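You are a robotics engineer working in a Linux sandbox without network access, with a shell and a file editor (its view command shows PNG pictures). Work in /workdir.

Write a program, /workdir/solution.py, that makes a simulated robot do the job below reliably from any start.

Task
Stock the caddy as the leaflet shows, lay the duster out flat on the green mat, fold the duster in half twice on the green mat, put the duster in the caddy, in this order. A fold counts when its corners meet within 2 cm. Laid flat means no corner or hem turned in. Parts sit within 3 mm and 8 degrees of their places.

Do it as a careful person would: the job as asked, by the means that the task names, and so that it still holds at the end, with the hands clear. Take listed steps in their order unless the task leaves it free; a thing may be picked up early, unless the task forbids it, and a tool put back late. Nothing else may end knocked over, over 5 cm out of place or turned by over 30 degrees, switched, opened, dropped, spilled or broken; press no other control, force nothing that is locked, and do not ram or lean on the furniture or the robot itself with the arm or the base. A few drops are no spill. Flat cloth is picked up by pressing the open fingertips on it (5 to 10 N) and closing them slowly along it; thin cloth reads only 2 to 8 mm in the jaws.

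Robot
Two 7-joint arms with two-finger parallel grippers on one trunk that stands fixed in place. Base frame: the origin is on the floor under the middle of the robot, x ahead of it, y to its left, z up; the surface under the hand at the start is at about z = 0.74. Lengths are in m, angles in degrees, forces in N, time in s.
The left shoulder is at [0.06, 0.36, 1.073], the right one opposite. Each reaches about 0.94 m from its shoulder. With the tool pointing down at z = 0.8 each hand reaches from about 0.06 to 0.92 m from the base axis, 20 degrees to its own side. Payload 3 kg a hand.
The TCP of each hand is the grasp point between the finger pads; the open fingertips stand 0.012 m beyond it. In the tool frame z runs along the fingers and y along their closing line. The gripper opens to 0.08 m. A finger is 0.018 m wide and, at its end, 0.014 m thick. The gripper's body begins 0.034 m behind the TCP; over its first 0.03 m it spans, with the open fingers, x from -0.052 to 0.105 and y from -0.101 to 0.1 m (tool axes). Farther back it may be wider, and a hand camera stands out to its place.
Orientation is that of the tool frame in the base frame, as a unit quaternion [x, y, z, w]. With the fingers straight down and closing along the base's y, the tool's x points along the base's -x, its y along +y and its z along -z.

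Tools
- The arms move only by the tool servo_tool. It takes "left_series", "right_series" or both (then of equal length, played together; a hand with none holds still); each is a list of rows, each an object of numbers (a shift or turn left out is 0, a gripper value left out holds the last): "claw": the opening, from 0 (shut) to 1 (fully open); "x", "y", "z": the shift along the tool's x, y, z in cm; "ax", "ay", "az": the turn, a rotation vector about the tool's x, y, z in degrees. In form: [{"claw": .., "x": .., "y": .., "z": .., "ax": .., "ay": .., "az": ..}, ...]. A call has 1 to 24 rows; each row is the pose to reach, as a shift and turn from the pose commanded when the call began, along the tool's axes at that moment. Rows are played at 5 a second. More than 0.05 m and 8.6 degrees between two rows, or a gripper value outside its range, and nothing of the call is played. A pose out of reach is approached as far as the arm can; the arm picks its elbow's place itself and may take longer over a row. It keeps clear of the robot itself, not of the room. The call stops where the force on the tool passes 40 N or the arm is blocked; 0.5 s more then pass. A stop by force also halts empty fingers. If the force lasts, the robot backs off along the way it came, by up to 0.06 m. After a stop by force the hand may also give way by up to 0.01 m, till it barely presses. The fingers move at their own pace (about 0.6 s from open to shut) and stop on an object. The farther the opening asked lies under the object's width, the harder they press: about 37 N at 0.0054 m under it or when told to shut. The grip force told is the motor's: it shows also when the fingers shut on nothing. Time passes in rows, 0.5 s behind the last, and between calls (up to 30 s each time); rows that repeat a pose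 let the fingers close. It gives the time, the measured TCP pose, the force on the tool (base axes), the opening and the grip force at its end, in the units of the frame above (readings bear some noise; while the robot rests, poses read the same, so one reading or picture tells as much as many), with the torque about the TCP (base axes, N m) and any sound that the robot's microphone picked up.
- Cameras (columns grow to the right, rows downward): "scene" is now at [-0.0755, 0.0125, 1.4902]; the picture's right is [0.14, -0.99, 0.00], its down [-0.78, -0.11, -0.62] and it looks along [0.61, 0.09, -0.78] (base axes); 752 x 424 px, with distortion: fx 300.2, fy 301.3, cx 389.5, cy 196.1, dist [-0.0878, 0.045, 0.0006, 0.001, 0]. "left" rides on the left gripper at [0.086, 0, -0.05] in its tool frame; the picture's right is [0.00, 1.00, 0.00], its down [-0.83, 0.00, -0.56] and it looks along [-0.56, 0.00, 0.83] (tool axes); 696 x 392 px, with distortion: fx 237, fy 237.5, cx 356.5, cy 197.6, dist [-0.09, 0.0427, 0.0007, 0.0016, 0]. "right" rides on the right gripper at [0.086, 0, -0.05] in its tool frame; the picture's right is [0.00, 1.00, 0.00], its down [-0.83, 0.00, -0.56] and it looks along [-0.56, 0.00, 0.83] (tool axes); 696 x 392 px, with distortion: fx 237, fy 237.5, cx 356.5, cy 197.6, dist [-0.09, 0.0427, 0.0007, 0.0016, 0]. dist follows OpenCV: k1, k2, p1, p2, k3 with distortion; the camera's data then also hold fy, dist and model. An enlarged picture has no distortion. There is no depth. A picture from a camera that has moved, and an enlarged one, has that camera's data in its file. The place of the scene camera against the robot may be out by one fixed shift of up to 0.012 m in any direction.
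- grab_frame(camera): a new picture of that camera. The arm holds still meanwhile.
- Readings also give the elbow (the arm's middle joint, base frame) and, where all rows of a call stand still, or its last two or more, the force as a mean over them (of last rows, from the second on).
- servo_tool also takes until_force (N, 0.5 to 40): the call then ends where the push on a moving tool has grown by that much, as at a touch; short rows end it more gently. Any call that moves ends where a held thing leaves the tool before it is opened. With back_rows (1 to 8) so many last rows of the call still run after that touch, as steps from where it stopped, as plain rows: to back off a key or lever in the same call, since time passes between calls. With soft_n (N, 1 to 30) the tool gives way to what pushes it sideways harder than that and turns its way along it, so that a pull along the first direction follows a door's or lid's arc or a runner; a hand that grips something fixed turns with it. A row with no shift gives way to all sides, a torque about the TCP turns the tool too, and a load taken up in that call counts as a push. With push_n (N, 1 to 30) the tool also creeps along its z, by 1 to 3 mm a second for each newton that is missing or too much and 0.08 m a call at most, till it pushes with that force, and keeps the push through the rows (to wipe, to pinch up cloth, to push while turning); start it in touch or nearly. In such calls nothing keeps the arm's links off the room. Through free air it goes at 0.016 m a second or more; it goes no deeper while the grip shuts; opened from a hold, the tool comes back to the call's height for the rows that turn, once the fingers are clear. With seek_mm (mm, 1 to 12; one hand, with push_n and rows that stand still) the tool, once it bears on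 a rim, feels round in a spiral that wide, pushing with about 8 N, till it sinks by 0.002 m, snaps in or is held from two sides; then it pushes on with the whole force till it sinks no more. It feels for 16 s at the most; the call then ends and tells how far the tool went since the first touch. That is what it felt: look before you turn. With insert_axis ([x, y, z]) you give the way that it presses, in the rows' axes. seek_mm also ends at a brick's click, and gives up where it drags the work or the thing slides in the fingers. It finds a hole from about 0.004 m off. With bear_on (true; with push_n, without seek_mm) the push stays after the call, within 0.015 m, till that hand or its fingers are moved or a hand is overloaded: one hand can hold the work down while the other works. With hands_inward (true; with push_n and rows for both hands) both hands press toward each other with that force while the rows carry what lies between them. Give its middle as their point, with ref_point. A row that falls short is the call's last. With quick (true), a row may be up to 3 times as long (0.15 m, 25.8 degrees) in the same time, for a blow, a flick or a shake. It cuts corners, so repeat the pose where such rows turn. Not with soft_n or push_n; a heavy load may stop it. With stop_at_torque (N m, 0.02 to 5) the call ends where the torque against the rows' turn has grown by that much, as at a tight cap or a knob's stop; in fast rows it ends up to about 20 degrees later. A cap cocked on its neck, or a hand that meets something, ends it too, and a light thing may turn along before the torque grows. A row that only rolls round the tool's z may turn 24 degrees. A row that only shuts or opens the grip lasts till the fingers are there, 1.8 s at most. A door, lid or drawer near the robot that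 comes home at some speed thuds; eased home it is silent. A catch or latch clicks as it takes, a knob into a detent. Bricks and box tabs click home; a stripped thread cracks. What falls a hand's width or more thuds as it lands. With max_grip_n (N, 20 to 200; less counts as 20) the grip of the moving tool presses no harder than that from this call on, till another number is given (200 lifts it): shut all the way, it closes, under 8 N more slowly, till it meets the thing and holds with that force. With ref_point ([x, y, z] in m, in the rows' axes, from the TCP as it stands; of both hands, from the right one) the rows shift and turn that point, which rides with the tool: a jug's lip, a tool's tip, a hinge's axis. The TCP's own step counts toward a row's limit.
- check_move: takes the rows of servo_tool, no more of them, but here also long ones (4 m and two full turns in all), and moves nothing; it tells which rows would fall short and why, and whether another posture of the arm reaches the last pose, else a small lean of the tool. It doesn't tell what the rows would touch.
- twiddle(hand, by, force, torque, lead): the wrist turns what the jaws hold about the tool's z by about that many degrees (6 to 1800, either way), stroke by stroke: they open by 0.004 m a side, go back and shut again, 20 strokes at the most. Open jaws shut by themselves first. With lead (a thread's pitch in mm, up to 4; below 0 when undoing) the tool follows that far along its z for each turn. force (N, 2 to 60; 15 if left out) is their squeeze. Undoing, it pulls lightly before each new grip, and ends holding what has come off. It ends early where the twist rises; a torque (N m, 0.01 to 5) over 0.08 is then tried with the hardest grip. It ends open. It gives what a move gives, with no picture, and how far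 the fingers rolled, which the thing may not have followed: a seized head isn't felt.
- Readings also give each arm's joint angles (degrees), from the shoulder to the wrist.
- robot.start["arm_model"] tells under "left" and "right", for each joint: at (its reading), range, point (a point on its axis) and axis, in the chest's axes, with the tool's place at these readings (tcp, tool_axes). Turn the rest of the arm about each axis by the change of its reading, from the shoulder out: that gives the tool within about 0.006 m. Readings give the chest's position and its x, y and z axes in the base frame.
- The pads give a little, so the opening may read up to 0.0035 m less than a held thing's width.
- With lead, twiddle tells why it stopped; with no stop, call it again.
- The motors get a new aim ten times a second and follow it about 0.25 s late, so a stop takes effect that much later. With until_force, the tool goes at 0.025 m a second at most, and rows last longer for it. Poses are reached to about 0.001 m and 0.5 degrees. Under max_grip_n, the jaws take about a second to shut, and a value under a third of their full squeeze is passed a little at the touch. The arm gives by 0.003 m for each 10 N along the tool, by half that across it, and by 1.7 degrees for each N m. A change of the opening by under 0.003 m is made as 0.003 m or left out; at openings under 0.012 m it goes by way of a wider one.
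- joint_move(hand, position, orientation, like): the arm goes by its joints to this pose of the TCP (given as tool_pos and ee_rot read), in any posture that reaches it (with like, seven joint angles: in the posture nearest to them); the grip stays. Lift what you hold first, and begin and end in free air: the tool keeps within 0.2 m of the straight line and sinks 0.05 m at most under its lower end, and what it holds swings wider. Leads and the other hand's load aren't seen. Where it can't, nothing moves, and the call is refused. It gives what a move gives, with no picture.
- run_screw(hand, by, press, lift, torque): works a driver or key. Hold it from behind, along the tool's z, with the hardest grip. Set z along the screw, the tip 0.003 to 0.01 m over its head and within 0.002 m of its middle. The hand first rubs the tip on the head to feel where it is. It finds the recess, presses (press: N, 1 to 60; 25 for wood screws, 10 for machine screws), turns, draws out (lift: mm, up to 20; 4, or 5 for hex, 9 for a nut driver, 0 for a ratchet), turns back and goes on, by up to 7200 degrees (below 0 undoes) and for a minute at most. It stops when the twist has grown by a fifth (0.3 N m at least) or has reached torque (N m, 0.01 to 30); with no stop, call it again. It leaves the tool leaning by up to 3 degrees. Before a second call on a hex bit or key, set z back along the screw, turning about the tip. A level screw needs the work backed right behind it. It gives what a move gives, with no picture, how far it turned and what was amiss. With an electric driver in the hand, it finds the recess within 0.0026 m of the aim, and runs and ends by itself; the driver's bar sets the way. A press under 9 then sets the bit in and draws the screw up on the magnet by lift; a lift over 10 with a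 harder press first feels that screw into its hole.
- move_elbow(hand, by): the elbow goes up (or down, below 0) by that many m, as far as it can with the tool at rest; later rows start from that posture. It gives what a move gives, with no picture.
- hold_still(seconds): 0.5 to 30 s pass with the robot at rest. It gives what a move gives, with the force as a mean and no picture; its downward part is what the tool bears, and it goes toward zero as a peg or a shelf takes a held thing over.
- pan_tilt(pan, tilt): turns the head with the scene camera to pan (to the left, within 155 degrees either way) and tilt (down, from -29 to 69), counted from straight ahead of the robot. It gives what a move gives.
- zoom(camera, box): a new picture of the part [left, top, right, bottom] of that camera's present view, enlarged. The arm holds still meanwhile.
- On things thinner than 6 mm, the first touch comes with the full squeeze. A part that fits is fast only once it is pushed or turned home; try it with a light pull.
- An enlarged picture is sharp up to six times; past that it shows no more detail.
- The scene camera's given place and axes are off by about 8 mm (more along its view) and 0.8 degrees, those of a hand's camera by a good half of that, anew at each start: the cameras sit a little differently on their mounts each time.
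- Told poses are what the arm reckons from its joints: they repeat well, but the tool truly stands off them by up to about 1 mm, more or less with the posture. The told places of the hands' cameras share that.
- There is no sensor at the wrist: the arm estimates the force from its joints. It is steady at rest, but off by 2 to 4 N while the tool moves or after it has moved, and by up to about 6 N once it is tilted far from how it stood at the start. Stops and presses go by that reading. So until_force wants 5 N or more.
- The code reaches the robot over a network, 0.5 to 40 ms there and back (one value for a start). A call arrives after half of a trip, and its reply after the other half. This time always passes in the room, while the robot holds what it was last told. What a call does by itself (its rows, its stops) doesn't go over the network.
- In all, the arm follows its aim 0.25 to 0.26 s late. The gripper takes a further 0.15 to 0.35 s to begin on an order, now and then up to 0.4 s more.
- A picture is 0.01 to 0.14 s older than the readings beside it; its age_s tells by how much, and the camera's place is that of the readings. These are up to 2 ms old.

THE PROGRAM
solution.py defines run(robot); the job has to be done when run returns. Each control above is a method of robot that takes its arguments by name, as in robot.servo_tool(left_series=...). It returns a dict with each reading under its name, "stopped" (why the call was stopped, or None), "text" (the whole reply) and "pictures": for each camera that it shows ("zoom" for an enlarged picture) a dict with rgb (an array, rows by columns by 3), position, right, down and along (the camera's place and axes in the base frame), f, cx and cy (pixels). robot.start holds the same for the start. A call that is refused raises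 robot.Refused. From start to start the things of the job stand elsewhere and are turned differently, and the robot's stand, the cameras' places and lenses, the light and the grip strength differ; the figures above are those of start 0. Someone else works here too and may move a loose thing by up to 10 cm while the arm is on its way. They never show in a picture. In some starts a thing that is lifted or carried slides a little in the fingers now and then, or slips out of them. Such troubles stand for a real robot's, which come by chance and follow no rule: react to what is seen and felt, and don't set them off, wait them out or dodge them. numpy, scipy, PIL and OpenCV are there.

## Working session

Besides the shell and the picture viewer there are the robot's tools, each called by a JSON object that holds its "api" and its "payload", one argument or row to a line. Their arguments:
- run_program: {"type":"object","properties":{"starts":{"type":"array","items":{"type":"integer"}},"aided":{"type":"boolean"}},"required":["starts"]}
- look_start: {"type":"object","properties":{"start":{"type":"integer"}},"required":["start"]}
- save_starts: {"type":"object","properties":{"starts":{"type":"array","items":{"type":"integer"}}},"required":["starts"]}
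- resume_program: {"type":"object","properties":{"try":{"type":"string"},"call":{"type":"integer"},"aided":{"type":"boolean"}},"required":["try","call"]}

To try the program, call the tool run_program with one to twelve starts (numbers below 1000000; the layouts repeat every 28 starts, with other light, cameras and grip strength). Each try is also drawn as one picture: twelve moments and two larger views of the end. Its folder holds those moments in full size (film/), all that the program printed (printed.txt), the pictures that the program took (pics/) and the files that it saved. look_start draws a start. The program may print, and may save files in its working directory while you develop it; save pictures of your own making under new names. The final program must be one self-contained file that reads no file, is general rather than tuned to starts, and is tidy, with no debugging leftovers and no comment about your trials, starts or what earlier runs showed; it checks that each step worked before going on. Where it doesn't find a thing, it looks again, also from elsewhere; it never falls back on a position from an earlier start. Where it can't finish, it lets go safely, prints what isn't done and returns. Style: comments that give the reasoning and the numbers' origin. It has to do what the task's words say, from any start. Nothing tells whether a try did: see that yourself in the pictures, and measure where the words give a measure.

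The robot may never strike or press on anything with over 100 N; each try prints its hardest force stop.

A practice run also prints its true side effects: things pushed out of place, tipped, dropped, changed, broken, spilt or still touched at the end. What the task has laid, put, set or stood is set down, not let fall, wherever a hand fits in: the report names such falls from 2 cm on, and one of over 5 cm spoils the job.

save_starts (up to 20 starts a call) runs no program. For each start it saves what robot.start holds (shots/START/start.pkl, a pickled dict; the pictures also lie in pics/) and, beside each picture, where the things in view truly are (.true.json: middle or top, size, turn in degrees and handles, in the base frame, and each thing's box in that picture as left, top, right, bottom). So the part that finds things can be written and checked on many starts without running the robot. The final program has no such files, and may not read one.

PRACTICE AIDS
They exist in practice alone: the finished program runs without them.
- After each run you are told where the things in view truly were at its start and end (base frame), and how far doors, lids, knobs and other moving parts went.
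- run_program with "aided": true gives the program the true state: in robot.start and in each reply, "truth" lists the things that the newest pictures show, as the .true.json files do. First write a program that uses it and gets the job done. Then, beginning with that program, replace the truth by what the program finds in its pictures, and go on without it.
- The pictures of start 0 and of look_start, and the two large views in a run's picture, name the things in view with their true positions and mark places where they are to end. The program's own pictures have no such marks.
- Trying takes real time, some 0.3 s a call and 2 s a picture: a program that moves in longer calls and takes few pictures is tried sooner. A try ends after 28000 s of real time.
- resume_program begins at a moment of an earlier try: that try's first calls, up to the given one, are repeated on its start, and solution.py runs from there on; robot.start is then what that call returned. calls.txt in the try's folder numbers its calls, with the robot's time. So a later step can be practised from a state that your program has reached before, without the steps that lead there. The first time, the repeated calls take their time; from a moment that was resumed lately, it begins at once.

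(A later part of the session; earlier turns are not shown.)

View /workdir/view/m.png

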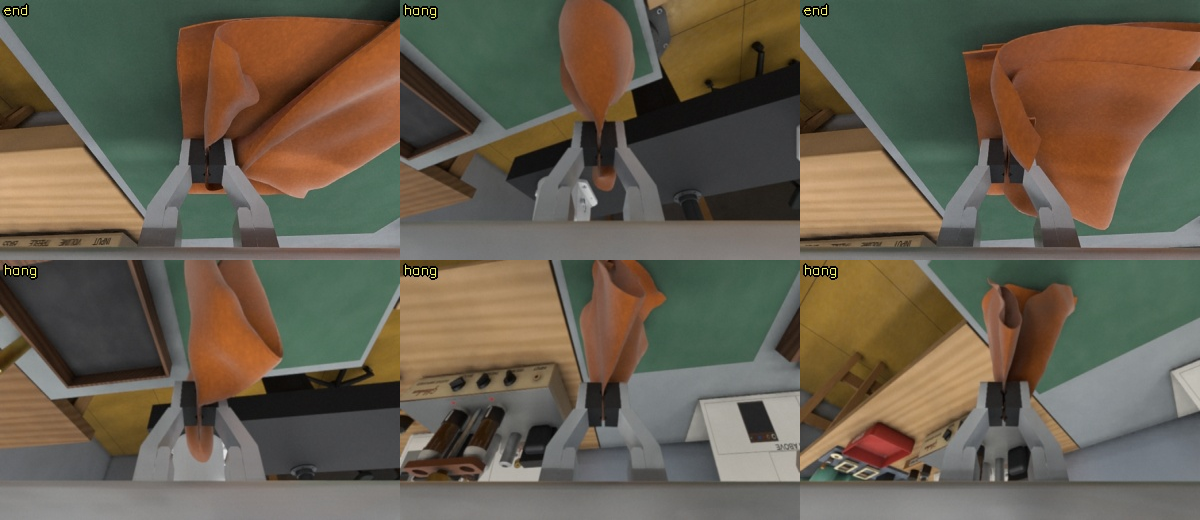

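```bash
cd /workdir && wc -l src/*.py && cat src/65_duster.py
```

```text
    70 src/00_head.py
    67 src/10_geometry.py
    94 src/20_camera.py
   339 src/30_arm.py
   111 src/40_table.py
   142 src/45_caddy.py
   232 src/50_parts.py
   326 src/55_stock.py
   127 src/60_outline.py
   410 src/65_duster.py
  1918 total


# ---------------------------------------------------------------------- handling the duster

# The fingers close along `inward` and end at `point`. With `slide`, the outer finger starts on the
# mat and sweeps the hem up against the inner one, so that the hem stands between the pads and falls
# out flat when they open. `tilt` lowers the outer finger, so that it gets under the hem.
Grip = namedtuple("Grip", "point inward opening slide tilt", defaults=(0.0, 0.0))

HOLD = 0.026      # how much of a hem is taken between the pads
INSET = 0.024     # from the end of a hem to the middle of the fingers
TIP_HOLD = 0.023  # how much of a tip is taken; from the side, a little less
SKIM = 0.0185     # the TCP's height at which the fingertips pass 2 mm over one layer on the mat
LAYER = 0.002     # what each further layer adds
STROKE = 0.037    # takes the back finger over what was between the pads
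HEM_SPAN = SIDE - math.sqrt(2) * TIP_HOLD
DIAGONAL_SPAN = math.sqrt(2) * HEM_SPAN

# How the duster lies down from one corner, from opposite ones and from both ends of a hem: how far
# it hangs, how far apart the hands are, its outline, and the pairs of grips (place, inward) that may
# follow. Places count from between the hands, along the way of laying and across it.
Outcome = namedtuple("Outcome", "hang span outline sequels")
KITE = Outcome(0.33, 0.0, [(0.03, -0.02), (0.03, 0.02), (-0.2, 0.08), (-0.33, 0), (-0.2, -0.08)],
               [[((0, 0), (-1, 0)), ((-DIAGONAL_SPAN, 0), (1, 0))]])
TRIANGLE = Outcome(0.19, DIAGONAL_SPAN, [(0.015, -0.18), (0.015, 0.18), (-0.19, 0.03), (-0.19, -0.03)],
                   [[((0, side * DIAGONAL_SPAN / 2), (0, -side)), ((-DIAGONAL_SPAN / 2, 0), (1, 0))] for side in (-1, 1)])
SQUARE = Outcome(SIDE - HOLD, HEM_SPAN, [(x, y) for x in (HOLD, HOLD - SIDE) for y in (-SIDE / 2, SIDE / 2)],
                 [[((2 * HOLD - SIDE, side * HEM_SPAN / 2), (1, 0)) for side in (-1, 1)]])


def hem_grip(edge, inward, hold=HOLD, tilt=1.5):
    opening = hold + 0.008
    return Grip(edge + hold * inward, inward, opening, opening / 2, tilt)


def tip_grips(tip, extra):
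    """Ways of taking a tip, the best first: from the front, from half the side, and across it."""
    point = tip.point + (TIP_HOLD + extra) * tip.inward
    ways = [(TIP_HOLD + extra - 0.003 * bool(off), way(heading(tip.inward) + off)) for off in (0, -45, 45)]
    grips = [hem_grip(point - hold * inward, inward, hold) for hold, inward in ways]
    return grips + [Grip(point, leftward(tip.inward), 0.036)]


def closer(paths, slack):
    """The paths of two hands, brought nearer to each other by `slack`; that of one hand as it is."""
    if len(paths) == 1:
        return paths
    return {hand: [(p + slack / 2 * unit(q - p), R) for (p, R), (q, _) in zip(paths[hand], paths[other(hand)])] for hand in paths}


def stations(grip, points=()):
    """Waypoints (x, y, z, heading of the camera's side) that begin where the fingers come down."""
    points = [(grip.point - grip.slide * grip.inward, SKIM, 0), *points]
    return [(*xy, z, heading(grip.inward) + 90 + turn) for xy, z, turn in points]


def laying(outcome, widest):
    """The hands' way from on high to the stroke after letting go: (distance before the end, height, span).

    They come down a little less steeply than the cloth is paid out, which drags its far end by some
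    0.05 and so pulls it straight. The stroke runs out over the corners."""
    hang, span = outcome.hang, min(outcome.span, widest)
    top, low = max(hang + 0.045, 0.31), SKIM if outcome is SQUARE else SKIM + LAYER
    stroke = 0 if outcome is TRIANGLE else STROKE
    return [(hang + 0.05, top, widest), (hang + 0.05, hang + 0.03, span), (hang + 0.01, hang, span), (0.045, low + 0.018, span),
            (0.02, low, span), (0, low, span), (-stroke, low, span + 0.04 * bool(span))]


class Duster:
    """Lays the duster out, folds it and puts it away, looking at it anew after every move."""

    LIMIT = 7   # the highest cost that is taken on: some 4 mm are then left to the nearest thing

    def __init__(self, rig, stocking):
        self.rig, self.stocking = rig, stocking
        self.shape, self.places = None, {}
        self.misses = 0      # pinches in a row that have come up empty
        self.held = None     # where the hands let go of it last
        self.folds = []      # the ways in which it has been folded
        self.rig.solids["tray"] = Solid(stocking.caddy.place([0, 0], RIM / 2), at(CADDY_HALF, RIM / 2), spin(stocking.caddy.turn))

    def look(self, expected):
        self.shape = find_duster(self.rig, self.stocking.caddy, expected)
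        return self.shape

    # Choosing hands and ways.

    def rate(self, options, ignore=()):
        """The cost of each option, which has waypoints for one grip or for two, with the hands that
        suit it best; and for each of its grips that hand, its poses and its first posture."""
        rig, options, weighed = self.rig, np.array(options), {}
        count = options.shape[1]
        for hand, j, flip in itertools.product(HANDS, range(count), (0, 180)):
            paths = [[(station[:3], downward(station[3] + flip)) for station in option[j]] for option in options]
            weighed[hand, j, flip] = (paths, *rig.weigh(hand, paths, 0.04, ignore))
        least, picks = np.full(len(options), np.inf), [None] * len(options)
        for hands, flips in itertools.product(itertools.permutations(HANDS, count), itertools.product((0, 180), repeat=count)):
            paths, costs, postures = zip(*(weighed[key] for key in zip(hands, range(count), flips)))
            if count == 2:
                gaps = arms_apart(*(rig.arms[hand].balls(q.reshape(-1, 7)) for hand, q in zip(hands, postures)))
                costs += (10 * np.maximum(0, 1.5 - gaps.reshape(len(options), -1).min(1) / 0.03) ** 2,)
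            cost = 0.8 * np.max(costs, 0) + 0.2 * np.sum(costs, 0)
            for i in np.flatnonzero(cost < least):
                least[i], picks[i] = cost[i], [(hand, path[i], q[i, 0]) for hand, path, q in zip(hands, paths, postures)]
        return least, picks

    def free(self, points):
        """Whether cloth can lie at all of these places."""
        points = np.array([at(point, 0.01) for point in points])
        return on_table(points, 0.012).all() and all(solid.distance(points).min() > 0.01 for solid in self.rig.solids.values())

    def places_for(self, outcome):
        """Where the duster can be laid down with this outcome, as (heading, end of the hands' way,
        middle, penalty), the best few for each heading. The penalty tells how hard the grips would be
        that are to follow, and grows a little with the distance from the mat's middle."""
        if outcome.hang not in self.places:
            if outcome is SQUARE:
                directions = [axis + off for axis in range(0, 360, 90) for off in (0, -6, 6, -12, 12)]
                centres = level_grid([0, 0], [0.027, 0.036], 0, 0.009)
            else:
                directions, centres = range(0, 360, 15), level_grid([0.02, 0], [0.08, 0.06], 0, 0.02)
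            outline, places, sequels = np.array(outcome.outline), [], []
            for direction, centre in itertools.product(directions, centres[..., :2].reshape(-1, 2)):
                axes = np.array([way(direction), way(direction + 90)])
                end = centre - (outline.min(0) + outline.max(0)) / 2 @ axes
                points = end + outline @ axes
                if (np.abs(points) < MAT_HALF - 0.007).all() if outcome is SQUARE else self.free([*points, *points - 0.04 * axes[0]]):
                    places.append((direction, end, centre))
                    sequels += [[stations(Grip(end + point @ axes, inward @ axes, 0)) for point, inward in pair] for pair in outcome.sequels]
            costs = np.minimum(self.rate(sequels)[0], 20).reshape(len(places), -1)
            places = [(*place, (cost.min() + cost.mean()) / 2 + 10 * length(place[2])) for place, cost in zip(places, costs)]
            self.places[outcome.hang] = [place for _, group in itertools.groupby(places, lambda place: place[0])
                                         for place in sorted(group, key=lambda place: place[3])[:12 if outcome is SQUARE else 5]]
        return self.places[outcome.hang]

    def plan_lay(self, grips, outcome, widest):
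        """The cost, place and hands for laying the duster down once it hangs from these grips."""
        middle, chord = np.mean([grip.point for grip in grips], 0), grips[-1].point - grips[0].point
        # On the way up the hands turn, so that the cloth leaves them without a twist: their closing
        # line comes to lie along a diagonal, but across a hem.
        if outcome is KITE:
            across, twists = heading(grips[0].inward) + 90, [0]
        elif outcome is TRIANGLE:
            across, twists = heading(chord), [wrap(heading(chord) - heading(grip.inward), 180) for grip in grips]
        else:
            inward = leftward(chord) * np.sign(leftward(chord) @ (grips[0].inward + grips[1].inward))
            across, twists = heading(chord), [wrap(heading(inward) - heading(grip.inward), 180) for grip in grips]
        options, penalties, places = [], [], []
        for place, half_turn in itertools.product(self.places_for(outcome), (90, -90)):
            direction, end, _, penalty = place
            turn = wrap(direction + half_turn - across)
            if abs(turn) < 135:
                steps = [(end - before * way(direction), z, span, 1) for before, z, span in laying(outcome, widest)]
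                top, height = steps[0][:2]
                steps[:0] = [(middle + (top - middle) * share, height * rise, length(chord), share) for share, rise in ((0.1, 0.4), (0.5, 0.85), (1, 1))]
                options.append([stations(grip, [(xy + side * span / 2 * way(across + share * turn), z, share * (turn + twist))
                                                for xy, z, span, share in steps]) for grip, twist, side in zip(grips, twists, (-1, 1))])
                penalties.append(penalty + 0.005 * abs(turn))
                places.append(place)
        costs, picks = self.rate(options)
        i = np.argmin(costs + penalties + 100 * (costs > self.LIMIT))
        return costs[i], places[i], picks[i]

    # Pinching and letting go.

    def has_cloth(self, hand):
        """One layer reads 1.5 mm, and empty jaws read nil."""
        return 0.0006 < self.rig.opening(hand) < 0.02

    def pinch(self, hand, grip, low):
        """Press the open fingertips on the cloth and close them slowly. The arm gives by 3 mm for
        10 N, so it is sent some 2 mm deeper than the cloth lies."""
        rig = self.rig
        touched = rig.glide({hand: [low]}, 0.02, ease=1, until_force=8)
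        p, R = rig.pose(hand)
        p, slide = p - (0.0025 if touched else 0.0037) * UP, at(grip.slide * grip.inward, 0)
        rows = [(p, R, grip.opening)] * 3 + [(p + slide * k / 3, R, grip.opening) for k in (1, 2, 3) if grip.slide]
        rows += [(p + slide, R, grip.opening * k / 5) for k in (4, 3, 2, 1, 0, 0, 0, 0)]
        rig.play({hand: rows})
        rig.set_opening([hand], 0, 3)
        return self.has_cloth(hand)

    def take(self, grips, hands):
        """Bring the hands over their grips and pinch the duster. If it has been moved, they stay empty."""
        rig, low = self.rig, {}
        for grip, (hand, path, _) in zip(grips, hands):
            rise = (grip.opening / 2 + 0.014) * math.sin(math.radians(grip.tilt))
            if (np.abs(path[0][0][:2]) > MAT_HALF + 0.01).any():
                rise -= MAT_TOP
            low[hand] = path[0][0] + rise * UP, spin(-grip.tilt, at(leftward(grip.inward), 0)) @ path[0][1]
        # Each hand comes in by itself, well apart from the other; the last stretch they go together.
        middle = np.mean([p for p, _ in low.values()], 0)
        for grip, (hand, _, posture) in list(zip(grips, hands)) * 2:
            goal = low[hand][0] + (0.04 * unit(low[hand][0] - middle) if len(grips) == 2 else 0) + 0.11 * UP, low[hand][1]
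            if not rig.reached(hand, goal, 0.03):
                rig.travel(hand, goal, posture, opening=grip.opening)
                if len(grips) == 2:
                    rig.straighten(hand, 0.3)
        rig.glide({hand: [(p + 0.065 * UP, R)] for hand, (p, R) in low.items()}, 0.15)
        if not all(rig.reached(hand, (p + 0.065 * UP, R)) for hand, (p, R) in low.items()):
            self.misses += 1
            return False
        rig.glide({hand: [(p + 0.015 * UP, R)] for hand, (p, R) in low.items()}, 0.1, ease=1)
        if all(self.pinch(hand, grip, low[hand]) for hand, grip in zip(low, grips)) and all(map(self.has_cloth, low)):
            self.misses = 0
            return True
        self.misses += 1
        self.let_go({hand: [] for hand in low})
        return False

    def let_go(self, strokes, opening=0.03):
        """Open, stroke the hem down flat with the back finger, and rise."""
        rig = self.rig
        rig.set_opening(strokes, opening)
        ends = {hand: ([rig.pose(hand)] + stroke)[-1] for hand, stroke in strokes.items()}
        rig.glide({hand: [(p, R), (p + 0.03 * UP, R)] for hand, (p, R) in ends.items()}, 0.06, ease=1)
        rig.glide({hand: [(at(p, max(p[2] + 0.04, 0.12)), R)] for hand, (p, R) in ends.items()}, 0.15)

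    def carry(self, paths, speed, **options):
        """Go along the paths for as long as both hands have the duster. A bunched pinch settles
        thinner under the load, which the robot takes for a loss."""
        rig, hand = self.rig, next(iter(paths))
        while "left the tool" in (rig.glide(paths, speed, **options) or "") and all(map(self.has_cloth, paths)):
            distances = [length(p - rig.pose(hand)[0]) for p, _ in paths[hand]]
            first = min(int(np.argmin(distances)) + 1, len(distances) - 1)
            paths = {each: path[first:] for each, path in paths.items()}
        return all(map(self.has_cloth, paths))

    def put_back(self, hands):
        """A hand has lost the duster: the other one sets its part down where it took it."""
        lows = {hand: [path[1], path[0]] for hand, path, _ in hands}
        if any(map(self.has_cloth, lows)):
            self.rig.glide(lows, 0.1)
        self.let_go({hand: [] for hand in lows})

    # Laying it out.

    def lay(self, choices, outcome, widest=0.0):
        """Lift the duster by the first of these sets of grips that comes easily, draw them apart
        till it is taut, and lay it down in one drawn-out move. False if the arms can't do that."""
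        rig = self.rig
        costs = self.rate([[stations(grip) for grip in grips] for grips in choices])[0]
        best = np.argmin(costs + 0.5 * np.arange(len(costs)) + 100 * (costs > self.LIMIT))
        if costs[best] > self.LIMIT:
            return False
        cost, place, hands = self.plan_lay(choices[best], outcome, widest)
        if cost > self.LIMIT:
            return False
        if not self.take(choices[best], hands):
            self.look(self.shape.middle)
            return True

        def stretch(first, last, slack=0.0):
            return closer({hand: path[first:last] for hand, path, _ in hands}, slack)

        if not self.carry(stretch(1, 4), 0.15, ease=4, rest=4) and rig.pose(hands[0][0])[0][2] < 0.15:
            self.put_back(hands)
            self.look(self.shape.middle)
            return True
        slack = 0.0
        if len(hands) == 2:
            rig.glide(stretch(3, 5), 0.012, ease=1, until_force=5)
            slack = max(0.0, min(outcome.span, widest) - length(rig.pose("left")[0] - rig.pose("right")[0]))
        self.carry(stretch(5, -1, slack), 0.11, ease=3)
        self.held = np.array([rig.pose(hand)[0][:2] for hand, _, _ in hands])
        self.let_go(stretch(-1, None, slack))
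        self.look(place[2])
        return True

    def hem_grips(self, k, hold=HOLD):
        """A grip near each end of a side."""
        shape, along = self.shape, unit(self.shape.sides[k])
        return [hem_grip(shape.nearest(shape.corners[i] + sign * INSET * along), leftward(along), hold) for i, sign in ((k, 1), (k - 3, -1))]

    def lay_by_hem(self):
        """Lay a duster that lies nearly open down anew, from its soundest hem."""
        shape = self.shape
        doubts = np.abs(shape.lengths - SIDE) + shape.shortfalls + np.roll(shape.shortfalls, -1)
        if self.held is not None:
            doubts -= 0.3 * np.linalg.norm(shape.corners + shape.sides / 2 - self.held.mean(0), axis=1)
        hold = HOLD + 0.003 * (self.misses % 2)
        return any(self.lay([self.hem_grips(k, hold)], SQUARE, SIDE - 2 * INSET + 0.008) for k in np.argsort(doubts))

    def smooth(self, k):
        """Stroke a corner that curls in outwards, along the diagonal and just over the cloth."""
        rig, corner, outward = self.rig, self.shape.corners[k], unit(self.shape.corners[k] - self.shape.middle)
        ends = [(corner - 0.05 * outward, SKIM + 0.08), (corner - 0.05 * outward, SKIM - 0.0005), (corner + 0.008 * outward, SKIM - 0.0005)]
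        costs, picks = self.rate([[[(*xy, z, heading(outward) + side) for xy, z in ends]] for side in (90, 60, 120, 30, 150, 0)])
        best = np.argmin(costs + 0.3 * np.arange(len(costs)))
        (hand, path, posture), = picks[best]
        if costs[best] < self.LIMIT and rig.travel(hand, path[0], posture, opening=0.002):
            rig.glide({hand: [(path[1][0] + 0.012 * UP, path[1][1])]}, 0.15)
            rig.glide({hand: path[1:]}, 0.04, ease=1)
            rig.glide({hand: [(at(path[2][0], 0.12), path[2][1])]}, 0.15)

    def spread(self):
        """One move towards laying the duster flat.

        However it is held, its lowest point is a corner, and that is laid down first. Hung from a
        corner it lies down as a kite; drawn taut between the kite's ends, as a triangle; and drawn
        taut between the triangle's apex and one of its ends, which are the ends of a hem, as a square."""
        if self.shape.area > 0.75 * SIDE ** 2 and self.misses < 4 and self.lay_by_hem():
            return
        tips, extra = self.shape.tips(self.held), 0.006 * (self.misses % 2)
        moves = [(0.1 * (0.5 + tip.chance), [tip], KITE) for tip in tips]
        for a, b in itertools.combinations(tips, 2):
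            apart = length(a.point - b.point)
            if apart > SIDE + 0.015:
                moves.append((0.25 * (a.chance * b.chance + max(a.chance, b.chance)), [a, b], TRIANGLE))
            elif apart > 0.16:
                moves.append((a.chance * b.chance * min(1, (apart / 0.21) ** 2), [a, b], SQUARE))
        moves.sort(key=lambda move: -move[0])
        for _, chosen, outcome in moves[self.misses // 2:]:
            ways = sorted(itertools.product(range(4), repeat=len(chosen)), key=sum)
            grips = [tip_grips(tip, extra) for tip in chosen]
            if self.lay([[options[i] for options, i in zip(grips, picked)] for picked in ways], outcome, 0.0 if outcome is KITE else DIAGONAL_SPAN + 0.015):
                return
        raise Unfinished("the duster lies out of reach")

    def lies_open(self):
        """With its thickness, the flat duster shows 5 mm larger than it is, and so 4 % in area. A hem
        that stands on edge takes 10 mm or more off that."""
        shape = self.shape
        return shape.area > 0.99 * SIDE ** 2 and shape.lengths.min() > SIDE - 0.007 and (np.abs(shape.outline) < MAT_HALF).all()

    def lies_flat(self):
        """A corner that only curls up stays within 9 mm of where the hems meet; one that is turned in doesn't."""
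        return self.lies_open() and self.shape.shortfalls.max() < 0.009

    # Folding it.

    def plan_fold(self, choices, end):
        """Each choice is a list of grips, with where each is to end and the stroke from there, and a penalty."""
        # An arch a third as high as it is long keeps the carried half slack, so the other stays put.
        arch = [(0.06, 0.035), (0.3, 0.075), (0.5, 0.085), (0.7, 0.07), (0.94, end + 0.013), (1, end)]
        options = [[stations(grip, [(grip.point + (goal - grip.point) * share, z, 0) for share, z in arch] + [(goal + stroke, end, 0)])
                    for grip, goal, stroke in moves] for moves, _ in choices]
        costs, picks = self.rate(options)
        i = np.argmin(costs + [penalty for _, penalty in choices] + 100 * (costs > self.LIMIT + 2))
        return costs[i], choices[i][0], picks[i]

    def fold(self, choices, end):
        """Make the fold that comes easiest. False if the duster has only been pinched in vain or put back."""
        cost, moves, hands = self.plan_fold(choices, end)
        if cost > self.LIMIT + 2:
            return False
        done = self.take([grip for grip, _, _ in moves], hands)
        if done and self.carry({hand: path[1:-1] for hand, path, _ in hands}, 0.1, ease=4):
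            self.let_go({hand: path[-1:] for hand, path, _ in hands})
            self.folds.append(moves[0][0].inward)
        elif done:
            self.put_back(hands)
            done = False
        self.look(self.shape.middle)
        return done

    def fold_first(self):
        """Both hands carry one hem over onto the one across from it, and 4 mm on, by which it curls back."""
        shape, choices = self.shape, []
        for k in range(4):
            along = -unit(shape.sides[k - 2])
            grips, middle = self.hem_grips(k), shape.corners[k - 2] + shape.sides[k - 2] / 2 - (HOLD - TUNE["over1"]) * leftward(along)
            half = length(grips[1].point - grips[0].point) / 2
            moves = [(grip, middle + sign * half * along, STROKE * leftward(along) + sign * 0.02 * along) for grip, sign in zip(grips, (-1, 1))]
            choices.append((moves, 0 if self.held is None else TUNE["far"] * (2 - 8 * length(shape.corners[k] + shape.sides[k] / 2 - self.held.mean(0)))))
        return self.fold(choices, SKIM + LAYER)

    def fold_second(self):
        """One hand carries a short edge, both layers of it, over onto the other. It takes it near the
        end that has the corners, since these are to meet."""
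        shape, choices, hold = self.shape, [], TUNE["hold2"]
        hems = shape.facing(self.folds[0])
        for k, start, end in ((hems - 1, hems, hems - 3), (hems - 3, hems - 3, hems)):
            inward, onward = leftward(unit(shape.sides[k])), unit(shape.corners[end] - shape.corners[start])
            aside = TUNE["inset2"] * leftward(unit(shape.sides[hems]))
            grip = hem_grip(shape.nearest(shape.corners[start] + aside), inward, hold, TUNE["tilt2"])
            goal = shape.corners[end] + aside - (hold - TUNE["over2"]) * onward
            choices.append(([(grip, goal, (hold + 0.011) * onward - 0.6 * aside)], 1 + inward[1]))
        return self.fold(choices, SKIM + 3 * LAYER)

    # Putting it away.

    def stow(self):
        """Take the folded duster by the middle of an edge and lay it down in the tray."""
        rig, shape, caddy, hold = self.rig, self.shape, self.stocking.caddy, TUNE["hold3"]
        k = shape.facing(TUNE["edge3"] * self.folds[1])
        inward = leftward(unit(shape.sides[k]))
        edge = shape.corners[k] + shape.sides[k] / 2 + TUNE["aside3"] * self.folds[0]
        grip, options = hem_grip(shape.nearest(edge), inward, hold, TUNE["tilt3"]), []
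        low = SKIM + FELT - MAT_TOP + 3 * LAYER
        for direction in caddy.turn + np.arange(0, 360, 90):
            turn = wrap(direction + TUNE["flip3"] - heading(inward))
            end = caddy.place(caddy.TRAY_MIDDLE, 0)[:2] + (SIDE / 4 - hold - 0.005) * way(direction) + TUNE["aside3"] * way(heading(self.folds[0]) + turn)
            steps = [(grip.point + 0.01 * inward, 0.05, 0), (grip.point + 0.06 * inward, 0.13, 0), (grip.point + 0.08 * inward, 0.23, 0)]
            steps += [(end - before * way(direction), z, turn) for before, z in
                      ((0.11, 0.23), (0.11, 0.135), (0.09, 0.115), (0.03, low + 0.02), (0.012, low), (0, low), (-0.028, low))]
            options.append([stations(grip, steps)])
        costs, picks = self.rate(options, ["tray"])
        hands = picks[np.argmin(costs)]
        if costs.min() > self.LIMIT + 2:
            raise Unfinished("the hands can't get into the tray")
        (hand, path, _), = hands
        if self.take([grip], hands):
            self.carry({hand: path[1:5]}, 0.1, ease=4, rest=4)
            self.carry({hand: path[5:-1]}, 0.07, ease=3)
            self.let_go({hand: path[-1:]}, 0.028)
        self.look(rig.pose(hand)[0][:2])


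TUNE = dict(over1=0.004, far=1, hold2=0.028, inset2=0.04, tilt2=4.0, over2=0.004, hold3=0.028, edge3=-1, aside3=0.0, tilt3=6.0, flip3=180)
```

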